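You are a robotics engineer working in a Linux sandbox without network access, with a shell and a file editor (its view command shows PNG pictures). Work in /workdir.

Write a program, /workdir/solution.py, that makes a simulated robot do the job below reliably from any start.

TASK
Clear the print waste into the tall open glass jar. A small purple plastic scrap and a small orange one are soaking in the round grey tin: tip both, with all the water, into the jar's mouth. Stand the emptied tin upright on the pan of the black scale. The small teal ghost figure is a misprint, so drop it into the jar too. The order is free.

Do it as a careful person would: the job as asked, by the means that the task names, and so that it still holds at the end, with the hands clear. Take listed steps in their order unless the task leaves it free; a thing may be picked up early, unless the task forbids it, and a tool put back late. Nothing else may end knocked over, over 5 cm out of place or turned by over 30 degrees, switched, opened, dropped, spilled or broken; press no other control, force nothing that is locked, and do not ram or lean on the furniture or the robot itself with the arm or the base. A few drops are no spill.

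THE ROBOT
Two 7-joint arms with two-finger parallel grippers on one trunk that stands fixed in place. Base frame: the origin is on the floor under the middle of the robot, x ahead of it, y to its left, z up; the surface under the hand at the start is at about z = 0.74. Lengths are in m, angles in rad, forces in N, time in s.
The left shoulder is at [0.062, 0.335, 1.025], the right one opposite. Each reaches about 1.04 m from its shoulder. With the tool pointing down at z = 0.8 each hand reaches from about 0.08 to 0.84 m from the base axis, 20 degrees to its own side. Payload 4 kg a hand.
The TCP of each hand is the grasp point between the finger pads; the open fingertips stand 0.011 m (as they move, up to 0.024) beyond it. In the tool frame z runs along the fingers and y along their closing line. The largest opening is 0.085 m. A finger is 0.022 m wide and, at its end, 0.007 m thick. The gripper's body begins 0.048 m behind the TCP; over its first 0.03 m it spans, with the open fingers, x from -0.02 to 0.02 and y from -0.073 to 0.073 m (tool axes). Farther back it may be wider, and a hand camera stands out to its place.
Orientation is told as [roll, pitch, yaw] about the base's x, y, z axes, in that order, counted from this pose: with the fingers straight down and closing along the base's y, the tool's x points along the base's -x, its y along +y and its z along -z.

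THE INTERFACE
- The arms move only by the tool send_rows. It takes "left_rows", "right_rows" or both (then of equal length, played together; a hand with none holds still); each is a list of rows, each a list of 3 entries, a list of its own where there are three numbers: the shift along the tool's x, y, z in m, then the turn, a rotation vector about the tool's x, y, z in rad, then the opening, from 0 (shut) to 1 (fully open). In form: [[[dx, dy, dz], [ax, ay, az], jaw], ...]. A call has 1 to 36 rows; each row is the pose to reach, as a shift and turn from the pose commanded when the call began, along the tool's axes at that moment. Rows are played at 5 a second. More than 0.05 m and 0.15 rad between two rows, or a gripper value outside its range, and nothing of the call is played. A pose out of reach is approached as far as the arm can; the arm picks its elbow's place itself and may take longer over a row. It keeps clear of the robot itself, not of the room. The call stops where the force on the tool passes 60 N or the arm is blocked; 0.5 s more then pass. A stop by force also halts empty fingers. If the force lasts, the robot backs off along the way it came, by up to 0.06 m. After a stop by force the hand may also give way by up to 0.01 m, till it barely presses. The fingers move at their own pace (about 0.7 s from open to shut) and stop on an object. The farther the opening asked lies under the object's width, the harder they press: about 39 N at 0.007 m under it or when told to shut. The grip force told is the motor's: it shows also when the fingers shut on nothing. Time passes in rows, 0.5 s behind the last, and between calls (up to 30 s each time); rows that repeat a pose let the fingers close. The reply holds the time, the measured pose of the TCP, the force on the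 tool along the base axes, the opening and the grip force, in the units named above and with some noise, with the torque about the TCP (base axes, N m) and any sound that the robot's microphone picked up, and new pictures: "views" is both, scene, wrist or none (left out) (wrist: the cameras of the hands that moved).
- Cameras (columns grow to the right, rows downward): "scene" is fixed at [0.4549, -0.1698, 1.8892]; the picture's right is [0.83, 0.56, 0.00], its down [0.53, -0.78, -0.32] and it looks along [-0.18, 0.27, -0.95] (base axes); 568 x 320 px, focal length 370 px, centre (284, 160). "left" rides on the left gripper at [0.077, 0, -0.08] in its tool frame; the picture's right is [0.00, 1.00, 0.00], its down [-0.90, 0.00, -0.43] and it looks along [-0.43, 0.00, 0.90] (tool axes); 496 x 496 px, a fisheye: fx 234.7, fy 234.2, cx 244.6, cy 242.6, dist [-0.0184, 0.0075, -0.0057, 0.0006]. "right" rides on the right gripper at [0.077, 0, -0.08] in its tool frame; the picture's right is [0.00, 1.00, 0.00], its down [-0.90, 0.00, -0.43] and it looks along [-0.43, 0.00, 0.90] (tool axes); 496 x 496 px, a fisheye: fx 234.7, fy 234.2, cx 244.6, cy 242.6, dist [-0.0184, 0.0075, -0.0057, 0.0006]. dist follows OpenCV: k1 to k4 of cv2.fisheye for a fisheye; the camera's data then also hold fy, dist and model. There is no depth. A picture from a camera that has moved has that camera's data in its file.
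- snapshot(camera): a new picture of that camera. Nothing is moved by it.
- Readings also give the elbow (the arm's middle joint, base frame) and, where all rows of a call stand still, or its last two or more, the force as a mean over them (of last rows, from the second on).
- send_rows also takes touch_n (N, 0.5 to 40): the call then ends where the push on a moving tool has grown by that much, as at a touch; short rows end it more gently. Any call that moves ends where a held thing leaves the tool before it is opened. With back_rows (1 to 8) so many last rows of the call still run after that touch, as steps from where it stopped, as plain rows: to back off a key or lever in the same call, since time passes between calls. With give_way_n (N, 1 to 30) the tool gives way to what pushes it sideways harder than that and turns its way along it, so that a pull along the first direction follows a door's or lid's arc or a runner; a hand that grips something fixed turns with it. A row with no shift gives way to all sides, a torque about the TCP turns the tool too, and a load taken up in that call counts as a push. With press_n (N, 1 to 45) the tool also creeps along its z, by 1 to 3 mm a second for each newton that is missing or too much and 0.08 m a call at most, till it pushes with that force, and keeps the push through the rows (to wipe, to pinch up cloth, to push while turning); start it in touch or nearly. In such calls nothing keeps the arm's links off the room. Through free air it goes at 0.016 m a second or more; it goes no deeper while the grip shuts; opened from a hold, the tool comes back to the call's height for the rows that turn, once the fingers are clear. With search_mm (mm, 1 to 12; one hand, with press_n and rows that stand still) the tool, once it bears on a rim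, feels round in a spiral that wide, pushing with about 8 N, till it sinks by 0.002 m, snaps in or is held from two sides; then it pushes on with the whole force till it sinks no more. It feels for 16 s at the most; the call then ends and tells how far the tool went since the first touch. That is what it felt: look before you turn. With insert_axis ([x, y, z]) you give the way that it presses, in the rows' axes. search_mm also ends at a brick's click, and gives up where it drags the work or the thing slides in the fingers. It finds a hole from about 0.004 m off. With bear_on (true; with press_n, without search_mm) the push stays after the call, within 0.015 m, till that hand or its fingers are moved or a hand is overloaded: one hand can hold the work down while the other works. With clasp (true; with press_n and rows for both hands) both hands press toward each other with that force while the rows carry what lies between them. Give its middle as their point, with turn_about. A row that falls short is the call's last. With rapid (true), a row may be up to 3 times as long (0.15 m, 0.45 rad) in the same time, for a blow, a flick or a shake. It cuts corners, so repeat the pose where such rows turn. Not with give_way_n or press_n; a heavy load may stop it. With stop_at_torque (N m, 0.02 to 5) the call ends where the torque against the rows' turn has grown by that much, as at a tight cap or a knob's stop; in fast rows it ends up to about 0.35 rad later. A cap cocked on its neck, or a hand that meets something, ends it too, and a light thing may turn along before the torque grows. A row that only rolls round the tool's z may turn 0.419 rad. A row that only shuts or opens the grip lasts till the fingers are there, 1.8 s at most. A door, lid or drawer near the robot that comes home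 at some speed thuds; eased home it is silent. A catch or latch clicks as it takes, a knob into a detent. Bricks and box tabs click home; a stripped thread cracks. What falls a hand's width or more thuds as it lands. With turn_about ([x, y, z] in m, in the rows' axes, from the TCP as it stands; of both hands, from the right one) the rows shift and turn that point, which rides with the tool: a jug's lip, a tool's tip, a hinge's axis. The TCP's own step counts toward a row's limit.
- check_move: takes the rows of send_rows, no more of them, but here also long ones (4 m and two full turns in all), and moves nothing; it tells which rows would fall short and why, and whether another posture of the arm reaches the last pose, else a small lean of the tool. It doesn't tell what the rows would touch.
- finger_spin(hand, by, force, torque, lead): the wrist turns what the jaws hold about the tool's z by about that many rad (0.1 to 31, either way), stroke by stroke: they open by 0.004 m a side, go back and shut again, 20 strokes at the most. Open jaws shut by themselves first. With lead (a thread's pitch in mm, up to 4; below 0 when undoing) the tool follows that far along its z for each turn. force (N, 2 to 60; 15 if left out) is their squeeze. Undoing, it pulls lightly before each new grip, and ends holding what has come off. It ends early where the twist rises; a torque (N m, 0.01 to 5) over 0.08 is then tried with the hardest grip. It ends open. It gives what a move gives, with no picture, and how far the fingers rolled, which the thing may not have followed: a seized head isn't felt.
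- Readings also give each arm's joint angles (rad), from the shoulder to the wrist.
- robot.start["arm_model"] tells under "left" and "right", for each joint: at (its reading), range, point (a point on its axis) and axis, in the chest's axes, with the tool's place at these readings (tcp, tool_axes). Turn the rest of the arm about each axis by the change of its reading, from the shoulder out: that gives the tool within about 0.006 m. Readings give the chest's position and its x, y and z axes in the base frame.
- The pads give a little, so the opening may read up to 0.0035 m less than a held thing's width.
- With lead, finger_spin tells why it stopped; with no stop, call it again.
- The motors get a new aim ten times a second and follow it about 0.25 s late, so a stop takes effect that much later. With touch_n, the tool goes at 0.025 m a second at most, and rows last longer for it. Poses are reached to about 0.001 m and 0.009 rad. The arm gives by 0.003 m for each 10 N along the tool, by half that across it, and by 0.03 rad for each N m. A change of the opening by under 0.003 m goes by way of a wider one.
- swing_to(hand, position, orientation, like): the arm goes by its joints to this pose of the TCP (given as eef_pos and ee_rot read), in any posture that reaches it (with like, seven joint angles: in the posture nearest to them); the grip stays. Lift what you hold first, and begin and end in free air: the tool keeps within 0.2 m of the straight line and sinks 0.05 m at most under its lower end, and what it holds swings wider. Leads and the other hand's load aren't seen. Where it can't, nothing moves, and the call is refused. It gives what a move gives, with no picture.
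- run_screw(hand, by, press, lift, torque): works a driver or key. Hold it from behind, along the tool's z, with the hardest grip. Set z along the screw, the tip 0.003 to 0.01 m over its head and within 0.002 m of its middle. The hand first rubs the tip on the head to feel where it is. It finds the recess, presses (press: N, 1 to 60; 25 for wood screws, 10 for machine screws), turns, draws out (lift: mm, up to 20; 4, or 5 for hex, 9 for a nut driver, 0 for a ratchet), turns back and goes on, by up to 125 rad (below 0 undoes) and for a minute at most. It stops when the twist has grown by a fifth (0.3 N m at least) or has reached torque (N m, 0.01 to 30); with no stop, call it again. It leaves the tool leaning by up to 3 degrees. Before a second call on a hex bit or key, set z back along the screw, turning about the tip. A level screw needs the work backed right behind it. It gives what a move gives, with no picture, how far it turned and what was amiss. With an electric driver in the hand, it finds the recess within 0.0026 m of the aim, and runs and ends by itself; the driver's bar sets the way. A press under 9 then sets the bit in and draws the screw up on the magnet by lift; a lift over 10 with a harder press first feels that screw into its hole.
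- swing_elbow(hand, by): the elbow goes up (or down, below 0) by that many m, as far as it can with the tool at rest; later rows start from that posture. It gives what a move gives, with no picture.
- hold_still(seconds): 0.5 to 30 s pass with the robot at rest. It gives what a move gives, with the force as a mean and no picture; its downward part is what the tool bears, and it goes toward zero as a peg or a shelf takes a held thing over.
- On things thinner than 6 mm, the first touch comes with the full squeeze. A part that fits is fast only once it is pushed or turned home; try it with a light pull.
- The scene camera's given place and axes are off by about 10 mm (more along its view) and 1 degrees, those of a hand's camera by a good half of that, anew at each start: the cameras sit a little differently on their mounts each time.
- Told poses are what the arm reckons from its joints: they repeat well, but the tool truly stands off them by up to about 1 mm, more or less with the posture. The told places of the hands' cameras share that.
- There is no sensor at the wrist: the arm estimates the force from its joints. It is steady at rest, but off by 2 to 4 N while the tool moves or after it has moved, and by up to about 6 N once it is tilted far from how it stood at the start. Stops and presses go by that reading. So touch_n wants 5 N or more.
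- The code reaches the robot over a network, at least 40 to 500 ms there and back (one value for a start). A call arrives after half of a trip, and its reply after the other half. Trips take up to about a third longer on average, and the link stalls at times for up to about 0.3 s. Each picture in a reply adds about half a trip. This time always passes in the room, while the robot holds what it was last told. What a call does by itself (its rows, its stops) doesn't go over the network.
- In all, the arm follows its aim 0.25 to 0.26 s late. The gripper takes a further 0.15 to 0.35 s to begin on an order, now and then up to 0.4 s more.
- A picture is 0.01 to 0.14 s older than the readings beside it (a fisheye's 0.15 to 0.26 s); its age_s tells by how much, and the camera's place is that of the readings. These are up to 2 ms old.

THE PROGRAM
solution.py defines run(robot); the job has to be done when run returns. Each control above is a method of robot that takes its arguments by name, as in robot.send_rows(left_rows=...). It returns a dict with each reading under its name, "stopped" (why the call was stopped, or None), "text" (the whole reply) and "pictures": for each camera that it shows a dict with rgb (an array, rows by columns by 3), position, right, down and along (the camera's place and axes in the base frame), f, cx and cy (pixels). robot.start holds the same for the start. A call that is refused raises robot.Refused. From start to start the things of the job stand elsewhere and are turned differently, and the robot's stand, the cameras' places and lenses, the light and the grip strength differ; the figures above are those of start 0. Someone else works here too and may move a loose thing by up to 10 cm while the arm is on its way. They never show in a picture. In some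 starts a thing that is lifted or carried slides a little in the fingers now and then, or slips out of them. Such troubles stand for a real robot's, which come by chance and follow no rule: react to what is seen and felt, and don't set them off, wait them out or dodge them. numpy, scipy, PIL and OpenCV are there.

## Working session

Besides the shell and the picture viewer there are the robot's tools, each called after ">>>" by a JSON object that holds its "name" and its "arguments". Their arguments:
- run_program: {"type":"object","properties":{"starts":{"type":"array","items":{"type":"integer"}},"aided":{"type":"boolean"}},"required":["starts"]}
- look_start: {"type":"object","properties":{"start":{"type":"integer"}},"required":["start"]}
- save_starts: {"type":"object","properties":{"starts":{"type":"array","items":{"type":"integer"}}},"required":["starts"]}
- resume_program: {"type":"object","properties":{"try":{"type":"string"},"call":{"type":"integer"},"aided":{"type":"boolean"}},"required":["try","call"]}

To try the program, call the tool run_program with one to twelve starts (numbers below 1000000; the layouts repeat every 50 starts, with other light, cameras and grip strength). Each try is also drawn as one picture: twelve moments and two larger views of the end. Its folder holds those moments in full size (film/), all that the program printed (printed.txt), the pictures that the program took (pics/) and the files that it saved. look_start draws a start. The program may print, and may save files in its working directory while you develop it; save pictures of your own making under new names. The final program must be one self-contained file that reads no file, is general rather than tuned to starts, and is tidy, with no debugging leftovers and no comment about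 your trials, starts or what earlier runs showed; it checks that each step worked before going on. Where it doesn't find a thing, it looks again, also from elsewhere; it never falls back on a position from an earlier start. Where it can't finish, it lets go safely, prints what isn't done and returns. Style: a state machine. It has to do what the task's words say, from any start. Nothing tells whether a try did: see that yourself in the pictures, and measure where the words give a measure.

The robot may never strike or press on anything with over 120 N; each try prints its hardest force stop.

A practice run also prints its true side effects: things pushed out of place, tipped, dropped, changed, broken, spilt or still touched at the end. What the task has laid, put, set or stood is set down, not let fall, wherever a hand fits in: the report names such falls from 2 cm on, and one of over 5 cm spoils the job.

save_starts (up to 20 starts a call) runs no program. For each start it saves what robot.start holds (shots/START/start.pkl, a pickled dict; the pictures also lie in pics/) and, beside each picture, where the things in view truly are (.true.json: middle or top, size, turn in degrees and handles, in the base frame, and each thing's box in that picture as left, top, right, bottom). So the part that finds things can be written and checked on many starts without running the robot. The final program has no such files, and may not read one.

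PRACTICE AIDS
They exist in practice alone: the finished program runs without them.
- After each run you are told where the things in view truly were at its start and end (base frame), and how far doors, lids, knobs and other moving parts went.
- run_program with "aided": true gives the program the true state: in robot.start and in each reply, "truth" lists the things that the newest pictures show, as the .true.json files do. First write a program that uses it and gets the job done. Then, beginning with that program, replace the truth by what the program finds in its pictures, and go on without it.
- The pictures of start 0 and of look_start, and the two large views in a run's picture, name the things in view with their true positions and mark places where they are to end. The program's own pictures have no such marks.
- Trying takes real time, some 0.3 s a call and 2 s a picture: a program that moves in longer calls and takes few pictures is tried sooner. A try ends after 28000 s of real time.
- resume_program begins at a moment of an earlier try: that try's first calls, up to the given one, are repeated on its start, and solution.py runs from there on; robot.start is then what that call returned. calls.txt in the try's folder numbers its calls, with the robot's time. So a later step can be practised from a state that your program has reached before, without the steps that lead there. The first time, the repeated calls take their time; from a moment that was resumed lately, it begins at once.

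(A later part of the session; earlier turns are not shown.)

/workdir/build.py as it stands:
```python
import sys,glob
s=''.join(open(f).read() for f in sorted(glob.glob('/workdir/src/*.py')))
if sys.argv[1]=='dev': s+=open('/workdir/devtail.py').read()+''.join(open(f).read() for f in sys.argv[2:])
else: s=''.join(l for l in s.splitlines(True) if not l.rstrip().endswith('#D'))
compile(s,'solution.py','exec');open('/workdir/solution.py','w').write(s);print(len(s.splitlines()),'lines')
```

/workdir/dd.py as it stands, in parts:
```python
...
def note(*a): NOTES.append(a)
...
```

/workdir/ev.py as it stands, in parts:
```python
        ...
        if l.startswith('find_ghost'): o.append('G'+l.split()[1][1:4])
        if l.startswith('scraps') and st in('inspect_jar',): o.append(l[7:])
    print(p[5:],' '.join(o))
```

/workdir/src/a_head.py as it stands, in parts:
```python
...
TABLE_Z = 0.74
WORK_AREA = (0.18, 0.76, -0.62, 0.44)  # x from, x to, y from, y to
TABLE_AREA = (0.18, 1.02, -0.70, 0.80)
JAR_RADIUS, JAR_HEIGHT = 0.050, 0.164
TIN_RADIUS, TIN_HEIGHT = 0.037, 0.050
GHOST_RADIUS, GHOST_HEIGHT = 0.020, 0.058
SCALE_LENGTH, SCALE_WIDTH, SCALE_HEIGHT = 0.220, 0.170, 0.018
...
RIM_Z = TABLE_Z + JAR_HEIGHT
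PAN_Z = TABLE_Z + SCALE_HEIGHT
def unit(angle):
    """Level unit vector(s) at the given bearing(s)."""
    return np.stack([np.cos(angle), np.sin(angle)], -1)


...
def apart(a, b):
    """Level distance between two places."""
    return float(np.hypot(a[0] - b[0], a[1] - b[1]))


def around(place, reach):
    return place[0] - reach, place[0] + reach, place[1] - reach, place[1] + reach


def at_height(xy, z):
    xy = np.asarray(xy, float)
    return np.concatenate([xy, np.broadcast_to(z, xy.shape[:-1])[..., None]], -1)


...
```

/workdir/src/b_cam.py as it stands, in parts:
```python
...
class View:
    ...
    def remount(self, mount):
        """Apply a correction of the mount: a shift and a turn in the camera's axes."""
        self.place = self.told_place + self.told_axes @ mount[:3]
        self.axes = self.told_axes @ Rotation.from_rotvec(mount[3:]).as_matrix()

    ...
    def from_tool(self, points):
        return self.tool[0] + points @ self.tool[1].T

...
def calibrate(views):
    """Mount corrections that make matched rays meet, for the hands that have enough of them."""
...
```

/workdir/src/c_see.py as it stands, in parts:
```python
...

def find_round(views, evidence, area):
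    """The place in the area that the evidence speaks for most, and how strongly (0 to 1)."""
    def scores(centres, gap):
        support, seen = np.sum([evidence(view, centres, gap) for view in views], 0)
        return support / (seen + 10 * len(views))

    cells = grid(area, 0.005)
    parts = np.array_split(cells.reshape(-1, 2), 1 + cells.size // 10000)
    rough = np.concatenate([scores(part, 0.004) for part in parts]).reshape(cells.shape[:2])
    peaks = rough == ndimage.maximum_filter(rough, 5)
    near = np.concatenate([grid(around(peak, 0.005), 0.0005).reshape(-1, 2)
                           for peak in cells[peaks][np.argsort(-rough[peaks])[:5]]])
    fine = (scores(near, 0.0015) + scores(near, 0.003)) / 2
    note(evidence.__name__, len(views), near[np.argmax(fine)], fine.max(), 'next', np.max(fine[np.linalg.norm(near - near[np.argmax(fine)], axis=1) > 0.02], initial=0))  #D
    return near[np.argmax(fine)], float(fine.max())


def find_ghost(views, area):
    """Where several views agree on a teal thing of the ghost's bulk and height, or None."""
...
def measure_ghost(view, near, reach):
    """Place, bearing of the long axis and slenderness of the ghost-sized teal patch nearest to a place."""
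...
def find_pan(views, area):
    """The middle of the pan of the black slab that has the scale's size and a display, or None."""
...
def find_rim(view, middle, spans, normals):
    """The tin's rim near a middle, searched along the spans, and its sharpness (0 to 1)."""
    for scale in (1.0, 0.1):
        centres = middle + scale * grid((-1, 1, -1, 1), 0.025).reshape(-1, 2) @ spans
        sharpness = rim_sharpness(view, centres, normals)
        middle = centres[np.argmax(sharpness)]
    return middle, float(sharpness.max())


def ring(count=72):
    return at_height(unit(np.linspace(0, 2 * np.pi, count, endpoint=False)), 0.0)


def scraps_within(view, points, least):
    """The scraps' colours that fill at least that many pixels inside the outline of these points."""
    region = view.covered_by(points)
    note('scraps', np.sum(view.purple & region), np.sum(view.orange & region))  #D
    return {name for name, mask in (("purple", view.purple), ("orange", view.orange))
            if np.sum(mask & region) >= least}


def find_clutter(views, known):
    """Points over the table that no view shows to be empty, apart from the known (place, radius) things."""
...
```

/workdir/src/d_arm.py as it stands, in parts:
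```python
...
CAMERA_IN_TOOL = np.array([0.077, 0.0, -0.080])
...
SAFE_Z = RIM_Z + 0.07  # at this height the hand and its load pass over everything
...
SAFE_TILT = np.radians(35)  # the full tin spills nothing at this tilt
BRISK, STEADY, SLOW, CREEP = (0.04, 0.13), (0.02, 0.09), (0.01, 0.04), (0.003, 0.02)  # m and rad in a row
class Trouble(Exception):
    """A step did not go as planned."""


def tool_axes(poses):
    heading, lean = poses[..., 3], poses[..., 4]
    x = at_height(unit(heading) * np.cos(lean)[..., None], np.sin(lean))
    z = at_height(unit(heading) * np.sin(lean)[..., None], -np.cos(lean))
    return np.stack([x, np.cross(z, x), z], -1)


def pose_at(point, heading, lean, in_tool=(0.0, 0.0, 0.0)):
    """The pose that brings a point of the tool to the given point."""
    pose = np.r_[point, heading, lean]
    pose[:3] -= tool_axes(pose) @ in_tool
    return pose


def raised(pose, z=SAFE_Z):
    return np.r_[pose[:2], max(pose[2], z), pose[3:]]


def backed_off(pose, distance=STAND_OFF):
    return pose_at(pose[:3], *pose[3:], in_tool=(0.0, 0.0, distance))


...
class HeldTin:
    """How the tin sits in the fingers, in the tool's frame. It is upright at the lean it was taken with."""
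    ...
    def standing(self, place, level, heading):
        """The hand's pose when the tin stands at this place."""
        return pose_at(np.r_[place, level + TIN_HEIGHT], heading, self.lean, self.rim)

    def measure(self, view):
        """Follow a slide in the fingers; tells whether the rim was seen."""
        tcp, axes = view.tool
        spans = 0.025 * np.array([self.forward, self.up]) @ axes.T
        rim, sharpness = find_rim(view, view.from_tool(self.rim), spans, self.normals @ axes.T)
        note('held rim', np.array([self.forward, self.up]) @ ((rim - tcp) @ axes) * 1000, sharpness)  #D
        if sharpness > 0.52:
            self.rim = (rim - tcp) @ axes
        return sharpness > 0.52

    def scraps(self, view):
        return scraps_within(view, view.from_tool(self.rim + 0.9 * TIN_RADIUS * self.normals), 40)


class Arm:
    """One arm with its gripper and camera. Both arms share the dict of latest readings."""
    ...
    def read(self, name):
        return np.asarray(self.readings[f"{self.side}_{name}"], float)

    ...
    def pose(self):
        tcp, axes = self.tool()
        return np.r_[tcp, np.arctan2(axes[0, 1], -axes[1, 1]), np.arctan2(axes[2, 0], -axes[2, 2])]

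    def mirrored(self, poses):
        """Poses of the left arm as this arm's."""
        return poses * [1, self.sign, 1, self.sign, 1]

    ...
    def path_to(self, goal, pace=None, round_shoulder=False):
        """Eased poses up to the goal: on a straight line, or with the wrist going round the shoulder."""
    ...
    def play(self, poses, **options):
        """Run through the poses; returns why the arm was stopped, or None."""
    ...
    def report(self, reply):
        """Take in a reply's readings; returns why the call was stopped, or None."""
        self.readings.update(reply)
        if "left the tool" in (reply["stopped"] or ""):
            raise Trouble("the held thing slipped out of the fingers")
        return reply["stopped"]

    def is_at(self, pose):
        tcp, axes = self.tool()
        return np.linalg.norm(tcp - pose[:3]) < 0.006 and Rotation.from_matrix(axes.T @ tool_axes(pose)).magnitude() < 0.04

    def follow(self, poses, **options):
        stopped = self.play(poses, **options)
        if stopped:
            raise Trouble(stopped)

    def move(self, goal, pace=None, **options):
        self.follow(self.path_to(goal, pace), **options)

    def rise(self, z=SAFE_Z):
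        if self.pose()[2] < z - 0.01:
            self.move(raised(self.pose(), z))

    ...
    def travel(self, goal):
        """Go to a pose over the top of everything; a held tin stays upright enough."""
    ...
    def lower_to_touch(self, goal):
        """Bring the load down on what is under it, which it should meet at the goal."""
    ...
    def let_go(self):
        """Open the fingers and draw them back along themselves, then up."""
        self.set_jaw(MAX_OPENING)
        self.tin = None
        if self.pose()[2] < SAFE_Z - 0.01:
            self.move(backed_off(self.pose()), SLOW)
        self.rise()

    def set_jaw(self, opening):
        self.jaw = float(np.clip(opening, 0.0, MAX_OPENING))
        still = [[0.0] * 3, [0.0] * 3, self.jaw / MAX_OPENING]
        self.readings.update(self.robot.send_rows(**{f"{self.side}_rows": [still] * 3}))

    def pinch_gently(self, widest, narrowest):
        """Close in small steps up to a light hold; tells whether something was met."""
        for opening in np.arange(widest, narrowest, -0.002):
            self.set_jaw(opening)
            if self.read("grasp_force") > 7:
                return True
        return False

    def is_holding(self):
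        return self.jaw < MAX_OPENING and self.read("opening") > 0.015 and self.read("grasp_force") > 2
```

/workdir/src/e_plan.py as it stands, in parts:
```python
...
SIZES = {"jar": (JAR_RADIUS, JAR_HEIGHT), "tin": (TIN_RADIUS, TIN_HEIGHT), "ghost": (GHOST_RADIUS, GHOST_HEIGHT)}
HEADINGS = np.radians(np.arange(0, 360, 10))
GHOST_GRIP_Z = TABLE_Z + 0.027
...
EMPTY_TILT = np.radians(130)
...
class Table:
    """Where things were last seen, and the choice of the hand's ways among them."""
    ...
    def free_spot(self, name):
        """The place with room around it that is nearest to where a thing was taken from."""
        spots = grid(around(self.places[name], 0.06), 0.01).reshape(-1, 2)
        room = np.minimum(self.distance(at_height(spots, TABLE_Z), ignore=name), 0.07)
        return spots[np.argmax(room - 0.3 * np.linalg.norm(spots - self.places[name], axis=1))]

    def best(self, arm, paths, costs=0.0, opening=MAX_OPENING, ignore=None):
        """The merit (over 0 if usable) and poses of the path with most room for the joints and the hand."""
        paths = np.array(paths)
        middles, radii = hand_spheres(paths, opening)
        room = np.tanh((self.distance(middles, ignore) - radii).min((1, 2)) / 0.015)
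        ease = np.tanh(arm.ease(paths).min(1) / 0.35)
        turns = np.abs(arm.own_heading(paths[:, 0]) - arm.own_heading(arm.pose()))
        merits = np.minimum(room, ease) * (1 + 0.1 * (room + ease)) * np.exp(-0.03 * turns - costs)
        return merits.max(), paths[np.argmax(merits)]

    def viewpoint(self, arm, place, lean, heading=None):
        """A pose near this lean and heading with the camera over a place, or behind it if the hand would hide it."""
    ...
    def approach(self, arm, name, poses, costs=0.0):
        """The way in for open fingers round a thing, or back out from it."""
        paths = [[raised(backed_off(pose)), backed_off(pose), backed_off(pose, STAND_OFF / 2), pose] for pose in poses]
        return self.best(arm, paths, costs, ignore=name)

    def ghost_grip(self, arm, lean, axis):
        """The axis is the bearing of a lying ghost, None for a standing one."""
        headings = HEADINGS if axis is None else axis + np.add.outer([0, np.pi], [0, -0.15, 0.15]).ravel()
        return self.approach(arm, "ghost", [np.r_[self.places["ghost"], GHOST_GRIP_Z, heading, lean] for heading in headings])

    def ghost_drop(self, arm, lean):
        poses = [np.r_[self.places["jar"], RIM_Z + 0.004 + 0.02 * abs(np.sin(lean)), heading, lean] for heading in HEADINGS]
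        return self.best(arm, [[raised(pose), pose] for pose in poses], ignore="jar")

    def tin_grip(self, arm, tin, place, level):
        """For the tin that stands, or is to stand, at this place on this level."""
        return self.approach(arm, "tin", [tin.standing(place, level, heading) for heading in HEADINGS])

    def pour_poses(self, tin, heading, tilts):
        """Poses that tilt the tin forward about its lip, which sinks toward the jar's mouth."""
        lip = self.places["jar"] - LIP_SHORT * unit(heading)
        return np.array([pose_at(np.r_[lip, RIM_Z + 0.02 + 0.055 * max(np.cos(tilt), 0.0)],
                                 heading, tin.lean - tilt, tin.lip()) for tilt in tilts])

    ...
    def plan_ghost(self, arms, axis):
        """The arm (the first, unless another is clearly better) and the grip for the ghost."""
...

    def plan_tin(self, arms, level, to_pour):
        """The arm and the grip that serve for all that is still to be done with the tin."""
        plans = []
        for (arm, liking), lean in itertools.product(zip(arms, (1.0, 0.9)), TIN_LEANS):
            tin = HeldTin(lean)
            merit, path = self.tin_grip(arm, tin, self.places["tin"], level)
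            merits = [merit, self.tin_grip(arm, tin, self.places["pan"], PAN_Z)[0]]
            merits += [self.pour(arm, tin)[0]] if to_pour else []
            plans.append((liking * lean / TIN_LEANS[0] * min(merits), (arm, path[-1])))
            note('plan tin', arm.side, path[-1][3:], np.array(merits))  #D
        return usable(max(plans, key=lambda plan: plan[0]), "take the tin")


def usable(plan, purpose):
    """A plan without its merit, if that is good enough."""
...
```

```bash
cd /workdir && cp -r src src_bak1 && python3 - <<'EOF'
import re
def sub(f,a,b,n=1):
    s=open(f).read(); assert s.count(a)==n,(f,a,s.count(a)); open(f,'w').write(s.replace(a,b))
f='src/c_see.py'
sub(f,'''    """The tin's rim near a middle, searched along the spans, and its sharpness (0 to 1)."""
''','''    """The middle of the tin's rim, searched along the spans from the expected one, or None."""
''')
sub(f,'''    return middle, float(sharpness.max())
''','''    note('rim', middle, sharpness.max())  #D
    return middle if sharpness.max() > 0.46 else None


def find_standing_tin(view, place, level, reach):
    """The place of the tin that stands upright near there on this level, or None."""
    rim = find_rim(view, np.r_[place, level + TIN_HEIGHT], reach * np.eye(3)[:2], ring())
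    return None if rim is None else rim[:2]
''')
s=open(f).read()
r='''def ring(count=72):
    return at_height(unit(np.linspace(0, 2 * np.pi, count, endpoint=False)), 0.0)


'''
assert r in s; open(f,'w').write(s.replace(r,''))
open('src/a_head.py','a').write(r)

f='src/d_arm.py'
sub(f,'''    """A step did not go as planned."""
''','''    """A step did not go as planned."""


class Breakage(Exception):
    """Something was heard to break."""
''')
sub(f,'''        """Follow a slide in the fingers; tells whether the rim was seen."""
''','''        """Follow a slide in the fingers."""
''')
sub(f,'''        rim, sharpness = find_rim(view, view.from_tool(self.rim), spans, self.normals @ axes.T)
        note('held rim', np.array([self.forward, self.up]) @ ((rim - tcp) @ axes) * 1000, sharpness)  #D
        if sharpness > 0.52:
            self.rim = (rim - tcp) @ axes
        return sharpness > 0.52
''','''        rim = find_rim(view, view.from_tool(self.rim), spans, self.normals @ axes.T)
        if rim is not None:
            self.rim = (rim - tcp) @ axes
        note('held', np.array([self.forward, self.up]) @ self.rim * 1000)  #D
''')
sub(f,'''        self.readings.update(reply)
        if "left''','''        self.readings.update(reply)
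        if "crash" in str(reply.get("heard")):
            raise Breakage("something was heard to break")
        if "left''')
sub(f,'''        return np.linalg.norm(tcp - pose[:3]) < 0.006 and Rotation.from_matrix(axes.T @ tool_axes(pose)).magnitude() < 0.04
''','''        turn = Rotation.from_matrix(axes.T @ tool_axes(pose)).magnitude()
        return np.linalg.norm(tcp - pose[:3]) < 0.006 and turn < 0.04
''')
sub(f,'''        self.readings.update(self.robot.send_rows(**{f"{self.side}_rows": [still] * 3}))
''','''        self.report(self.robot.send_rows(**{f"{self.side}_rows": [still] * 3}))
''')
s=open(f).read()
a=s.index('    def pinch_gently');b=s.index('    def is_holding')
s=s[:a]+'''    def pinch_gently(self, widest, narrowest):
        """Close in small steps, so that a brittle thing is met slowly, up to a firm hold."""
        self.set_jaw(widest)
        while self.jaw > narrowest and self.read("grasp_force") < 26:
            self.set_jaw(self.jaw - (0.001 if self.read("grasp_force") > 15 else 0.002))

'''+s[b:]
open(f,'w').write(s)

f='src/e_plan.py'
sub(f,'''    def best(self, arm''','''    def skim(self, poses):
        """These poses of the hand with the ghost, each as low as the things near it allow."""
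        tops = np.vstack([self.clutter.data] + [
            np.r_[self.places[name], TABLE_Z + SIZES[name][1]] + SIZES[name][0] * ring()
            for name in self.places.keys() & {"jar", "tin"}])
        gaps = np.linalg.norm(poses[:, None, :2] - tops[:, :2], axis=-1)
        levels = np.max(tops[:, 2] - 1.5 * np.maximum(gaps - 0.09, 0), 1, initial=PAN_Z)
        return np.column_stack([poses[:, :2], levels + SAFE_Z - RIM_Z, poses[:, 3:]])

    def best(self, arm''')
sub(f,'''        return self.approach(arm, "ghost", [np.r_[self.places["ghost"], GHOST_GRIP_Z, heading, lean] for heading in headings])
''','''        poses = [np.r_[self.places["ghost"], GHOST_GRIP_Z, heading, lean] for heading in headings]
        return self.approach(arm, "ghost", poses)
''')
sub(f,'''        poses = [np.r_[self.places["jar"], RIM_Z + 0.004 + 0.02 * abs(np.sin(lean)), heading, lean] for heading in HEADINGS]
''','''        """The way down into the jar's mouth, as deep as the knuckles allow."""
        z = RIM_Z - 0.004 + 0.04 * abs(np.sin(lean))
        poses = [np.r_[self.places["jar"], z, heading, lean] for heading in HEADINGS]
''')
sub(f,'def plan_tin(self, arms, level, to_pour)','def plan_tin(self, arms, to_pour)')
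sub(f,'self.places["tin"], level)','self.places["tin"], TABLE_Z)')
EOF
cat > src/f_job.py <<'EOF'
# ---------------------------------------------------------------- the job

CHORES = {"pour": "the tin is not emptied into the jar",
          "stand": "the tin is not seen standing on the scale's pan",
          "scraps": "the two scraps are not both seen in the jar",
          "ghost": "the teal ghost is not seen in the jar"}
# Camera places with heading and lean, and the resting pose: for the left arm, mirrored for the right one.
LOOKOUTS = np.array([(0.50, 0.16, 1.14, -1.3, 0.6), (0.62, 0.22, 1.10, 0.0, 0.15), (0.50, 0.26, 1.12, 0.9, 0.3)])
REST = np.array([0.30, 0.58, 1.12, -1.0, 0.6])
SIDE_STEPS = np.array([(0.0, 0.0), (0.0, 0.09), (0.09, 0.0), (0.0, -0.09)])
ROUND_THINGS = {"jar": (jar_evidence, 0.35), "tin": (tin_evidence, 0.3), "ghost": (ghost_evidence, 0.4)}
MAY_MOVE = 0.12  # how far from its last place a thing is looked for
MAX_VISITS = 9


class Job:
    """The state machine. Each state is a method that does one step, checks it and returns the next state.

    survey -> choose
    choose -> locate_tin -> grip_tin -> choose
    choose -> aim_tin -> pour -> finish_chore -> choose
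    choose -> locate_pan -> stand_tin -> check_tin -> finish_chore
    choose -> check_scraps -> finish_chore
    choose -> locate_ghost -> grip_ghost -> aim_ghost -> drop_ghost -> check_ghost -> finish_chore
    choose -> park
    A thing that has moved leads one state back, one that is not found leads to survey, a Trouble
    leads to recover, and a Breakage or a state that comes up too often leads to abandon.
    The ghost comes last, so that the water does not splash off it.
    """

    def __init__(self, robot):
        self.robot = robot
        readings = dict(robot.start)
        self.arm, self.idle_arm = (Arm(robot, side, readings) for side in ("left", "right"))
        self.table = Table()
        self.places = self.table.places
        self.todo = list(CHORES)
        self.undone = []
        self.visits = Counter()
        self.surveys = 0
        self.held = None
        self.grip = None  # the pose that the thing at hand is taken with
        self.goal = None  # the pose that it is being brought to
        self.ghost_axis = None

    def run(self):
        state = self.survey
        while state:
            note('==', state.__name__)  #D
            self.visits[state] += state not in (self.choose, self.abandon)
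            try:
                state = state() if self.visits[state] <= MAX_VISITS else self.abandon
            except (Trouble, Breakage, self.robot.Refused) as mishap:
                print(f"{state.__name__}: {mishap}")
                note('TROUBLE', mishap)  #D
                remedy = self.abandon if isinstance(mishap, Breakage) else self.recover
                state = remedy if self.todo else None
        print("Not done: " + "; ".join(self.undone) if self.undone else "Done.")

    # ---- shared steps

    def use(self, arm):
        """Hand the work to an arm; the other one rests at its side."""
        if arm is not self.arm:
            self.arm.travel(self.arm.mirrored(REST))
            self.arm, self.idle_arm = arm, self.arm

    def look_down(self, place, lean=0.0, heading=None):
        self.arm.travel(self.table.viewpoint(self.arm, place, lean, heading))
        return self.arm.view()

    def look_around(self, name):
        """Views of a thing from above and then from its sides, for as long as more are asked for."""
        return (self.look_down(self.places[name] + step, lean=0.35) for step in SIDE_STEPS)

    def update(self, name, place):
        """Keep a thing's new place; returns how far off the last one was, or infinity if there is no new one."""
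        if place is None:
            return np.inf
        moved, self.places[name] = apart(place, self.places[name]), place
        return moved

    def track(self, name, view, reach=MAY_MOVE):
        return self.update(name, find_round([view], around(self.places[name], reach), *ROUND_THINGS[name]))

    def track_ghost(self, view):
        if self.ghost_axis is None:
            return self.track("ghost", view, 0.05)
        seen = measure_ghost(view, self.places["ghost"], 0.05)
        return apart(seen[0], self.places["ghost"]) if seen else np.inf

    def check_hold(self):
        if not self.arm.is_holding():
            raise Trouble("the fingers hold nothing")

    def set_down(self, pose):
        self.arm.travel(raised(pose))
        self.arm.lower_to_touch(pose)
        self.held = None
        self.arm.let_go()

    # ---- general states

    def survey(self):
        """Look over the table with both hands, each time from other places."""
        views = [] if self.surveys else [arm.view(self.robot.start["pictures"][arm.side])
                                         for arm in (self.arm, self.idle_arm)]
        shift = np.r_[0.06 * unit(2.4 * self.surveys), 0, 0, 0] * (self.surveys > 0)
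        self.surveys += 1
        for arm in (self.idle_arm, self.arm) if self.held else (self.arm, self.idle_arm):
            self.use(arm)
            for *camera, heading, lean in arm.mirrored(LOOKOUTS) + shift:
                arm.travel(pose_at(camera, heading, lean, CAMERA_IN_TOOL))
                views.append(arm.view())
        self.calibrate_cameras(views)
        found = {"ghost": find_ghost(views, WORK_AREA), "pan": find_pan(views, TABLE_AREA)}
        for name in ("jar", "tin") if "stand" in self.todo else ("jar",):
            evidence, least = ROUND_THINGS[name]
            found[name] = find_round(views, WORK_AREA, evidence, 0.65 * least)
        self.places.update({name: place for name, place in found.items() if place is not None and name != self.held})
        known = [(place, SIZES[name][0] if name in SIZES else SCALE_WIDTH / 2) for name, place in self.places.items()]
        self.table.clutter = cKDTree(find_clutter(views, known))
        note('places', self.places, self.table.clutter.n)  #D
        return self.choose

    def calibrate_cameras(self, views):
        arms = {arm.side: arm for arm in (self.arm, self.idle_arm)}
        if not all(arm.mount.any() for arm in arms.values()):
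            for side, mount in calibrate(views).items():
                arms[side].mount = mount
        for view in views:
            view.remount(arms[view.side].mount)

    def choose(self):
        """Go on with the first chore that is left, once all that it needs has been found."""
        if not self.todo:
            return self.park
        needed, state = {
            "pour": ({"tin", "jar", "pan"}, self.aim_tin if self.held else self.locate_tin),
            "stand": ({"tin", "pan"}, self.locate_pan if self.held else self.locate_tin),
            "scraps": ({"jar"}, self.check_scraps),
            "ghost": ({"ghost", "jar"}, self.aim_ghost if self.held else self.locate_ghost),
        }[self.todo[0]]
        return state if needed <= self.places.keys() else self.survey

    def recover(self):
        """Bring the hand back up, with its load if it still has one; else see where things are now."""
        self.arm.set_jaw(self.arm.jaw)
        if self.held and self.arm.is_holding():
            self.arm.rise()
            return self.choose
        self.held = None
        self.arm.let_go()
        return {"stand": self.check_tin, "ghost": self.check_ghost}.get(self.todo[0], self.survey)

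    def abandon(self):
        """Give up the chore and those that need it, and set a load down where there is room."""
        given_up = ["pour", "stand", "scraps"] if self.todo[0] == "pour" else self.todo[:1]
        self.undone += [CHORES[chore] for chore in given_up]
        self.todo = self.todo[len(given_up):]
        self.visits.clear()
        load, self.held = self.held, None
        if load and self.arm.is_holding():
            spot, tin = self.table.free_spot(load), self.arm.tin
            self.set_down(tin.standing(spot, TABLE_Z, self.grip[3]) if tin else np.r_[spot, self.grip[2:]])
        else:
            self.arm.let_go()
        return self.choose

    def finish_chore(self):
        self.todo.pop(0)
        self.visits.clear()
        return self.choose

    def park(self):
        self.arm.travel(self.arm.mirrored(REST))

    # ---- the tin

    def locate_tin(self):
        """Measure the tin from straight above, and choose the grip."""
        arm, grip = self.table.plan_tin((self.arm, self.idle_arm), "pour" in self.todo)
        self.use(arm)
        moved = self.track("tin", self.look_down(self.places["tin"], lean=0.4, heading=grip[3]))
        if moved > 0.02:
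            return self.locate_tin if moved < np.inf else self.survey
        plan = self.table.tin_grip(arm, HeldTin(grip[4]), self.places["tin"], TABLE_Z)
        self.grip = usable(plan, "take the tin")[-1]
        return self.grip_tin

    def grip_tin(self):
        """Slide the open fingers round the tin while it stays put, shut them and lift it level."""
        arm, tin, place = self.arm, HeldTin(self.grip[4]), self.places["tin"]
        arm.travel(backed_off(self.grip))
        seen = find_standing_tin(arm.view(), place, TABLE_Z, 0.03)
        if seen is None or apart(seen, place) > 0.008:
            return self.locate_tin
        self.grip = tin.standing((seen + place) / 2, TABLE_Z, self.grip[3])
        arm.move(backed_off(self.grip), SLOW)
        arm.move(self.grip, SLOW, touch_n=8)
        if find_standing_tin(arm.view(), seen, TABLE_Z, 0.008) is None:
            arm.let_go()
            return self.locate_tin
        arm.set_jaw(0.0)
        self.check_hold()
        self.held, arm.tin = "tin", tin
        arm.rise()
        self.check_hold()
        return self.choose

    def aim_tin(self):
        """Bring the tin's lip over the jar's mouth, until the jar is seen right under it."""
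        arm = self.arm
        self.goal = usable(self.table.pour(arm, arm.tin), "pour")[0]
        arm.travel(self.goal)
        self.check_hold()
        view = arm.view()
        arm.tin.measure(view)
        moved = self.track("jar", view)
        return self.pour if moved < 0.008 else self.aim_tin if moved < np.inf else self.survey

    def pour(self):
        """Tilt the tin about its lip, let it drain, see that the scraps are out, and tilt it back."""
        arm, heading = self.arm, self.goal[3]
        arm.move(self.table.pour_poses(arm.tin, heading, [SAFE_TILT])[0], SLOW)
        for first, last in itertools.pairwise([SAFE_TILT, np.pi / 2, EMPTY_TILT, EMPTY_TILT]):
            arm.follow(self.table.pour_poses(arm.tin, heading, np.linspace(first, last, 21)[1:]))
            view = arm.view()
            arm.tin.measure(view)
            left_over = arm.tin.scraps(view)
        arm.follow(self.table.pour_poses(arm.tin, heading, np.linspace(EMPTY_TILT, SAFE_TILT, 18)))
        self.check_hold()
        return self.aim_tin if left_over else self.finish_chore

    def locate_pan(self):
        """See the scale's pan again, from above."""
        arm = self.arm
        self.goal = usable(self.table.tin_grip(arm, arm.tin, self.places["pan"], PAN_Z), "reach the scale")[-1]
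        view = self.look_down(self.places["pan"], arm.tin.lean - SAFE_TILT, self.goal[3])
        self.check_hold()
        arm.tin.measure(view)
        moved = self.update("pan", find_pan([view], around(self.places["pan"], MAY_MOVE)))
        return self.stand_tin if moved < 0.015 else self.locate_pan if moved < np.inf else self.survey

    def stand_tin(self):
        """Set the tin down on the middle of the pan."""
        self.set_down(self.arm.tin.standing(self.places["pan"], PAN_Z, self.goal[3]))
        return self.check_tin

    def check_tin(self):
        """See the tin stand upright on the pan."""
        for view in self.look_around("pan"):
            place = find_standing_tin(view, self.places["pan"], PAN_Z, 0.04)
            if place is not None:
                self.places["tin"] = place
                return self.finish_chore
        self.places.pop("tin", None)
        return self.survey

    def check_scraps(self):
        """See both scraps on the jar's floor."""
        missing = {"purple", "orange"}
        floor = np.r_[self.places["jar"], TABLE_Z + 0.02] + JAR_RADIUS * ring()
        for view in self.look_around("jar"):
            missing -= scraps_within(view, floor, 12)
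            if not missing:
                return self.finish_chore
        return self.abandon

    # ---- the ghost

    def locate_ghost(self):
        """Measure the ghost from straight above, and choose the grip."""
        arm, grip = self.table.plan_ghost((self.arm, self.idle_arm), self.ghost_axis)
        self.use(arm)
        seen = measure_ghost(self.look_down(self.places["ghost"], heading=grip[3]), self.places["ghost"], MAY_MOVE)
        note('ghost', seen)  #D
        if not seen:
            return self.survey
        place, axis, slenderness = seen
        if self.update("ghost", place) > 0.025:
            return self.locate_ghost
        self.ghost_axis = axis if slenderness > 1.22 else None
        self.grip = usable(self.table.ghost_grip(arm, grip[4], self.ghost_axis), "take the ghost")[-1]
        return self.grip_ghost

    def grip_ghost(self):
        """Go down round the ghost while it stays put, and pinch it gently: it is brittle."""
        arm = self.arm
        arm.travel(backed_off(self.grip))
        if self.track_ghost(arm.view()) > 0.012:
            return self.locate_ghost
        self.grip[:2] = self.places["ghost"]
        arm.move(self.grip, SLOW, touch_n=8)
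        if self.track_ghost(arm.view()) > 0.012:
            arm.let_go()
            return self.locate_ghost
        arm.pinch_gently(GHOST_HEIGHT, 1.2 * GHOST_RADIUS)
        self.check_hold()
        self.held = "ghost"
        return self.aim_ghost

    def aim_ghost(self):
        """Carry the ghost low, where a fall does it no harm, then up to where it doesn't hide the jar's mouth."""
        arm = self.arm
        self.goal = usable(self.table.ghost_drop(arm, self.grip[4]), "reach the jar")[-1]
        lookout = raised(self.goal)
        lookout[:2] -= 0.22 * max(lookout[4], 0.0) * unit(lookout[3])
        way = self.table.skim(arm.path_to(lookout, round_shoulder=True))
        if arm.play(np.vstack([arm.path_to(way[0]), way[1:]])):
            arm.travel(lookout)
        self.check_hold()
        moved = self.track("jar", arm.view())
        return self.drop_ghost if moved < 0.008 else self.aim_ghost if moved < np.inf else self.survey

    def drop_ghost(self):
        """Dip the ghost into the mouth and open the fingers just enough."""
        arm = self.arm
        self.goal[:2] = self.places["jar"]
        if not arm.is_at(raised(self.goal)):
            arm.move(raised(self.goal))
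        arm.move(self.goal, SLOW, touch_n=8)
        self.held = None
        arm.set_jaw(arm.read("opening") + 0.016)
        arm.move(raised(arm.pose()), STEADY)
        arm.let_go()
        return self.check_ghost

    def check_ghost(self):
        """See the ghost on the jar's floor."""
        for view in self.look_around("jar"):
            if self.track("jar", view) < np.inf and measure_ghost(view, self.places["jar"], JAR_RADIUS - 0.008):
                return self.finish_chore
        self.places.pop("ghost", None)
        return self.survey


def run(robot):
    Job(robot).run()
EOF
python3 - <<'EOF'
def sub(f,a,b,n=1):
    s=open(f).read(); assert s.count(a)==n,(f,a,s.count(a)); open(f,'w').write(s.replace(a,b))
f='/workdir/src/c_see.py'
sub(f,'''def find_round(views, evidence, area):
    """The place in the area that the evidence speaks for most, and how strongly (0 to 1)."""''','''def find_round(views, area, evidence, least):
    """The place in the area that the evidence speaks for most, or None if that is under the least (0 to 1)."""''')
sub(f,"return near[np.argmax(fine)], float(fine.max())","return near[np.argmax(fine)] if fine.max() > least else None")
f='/workdir/ev.py'
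sub(f,"st in('inspect_jar',)","st in('inspect_jar','check_scraps')")
EOF
python3 build.py dev; awk 'length>120 && !/#D$/ {print FILENAME": "FNR}' src/*.py
```

```text
1186 lines
```

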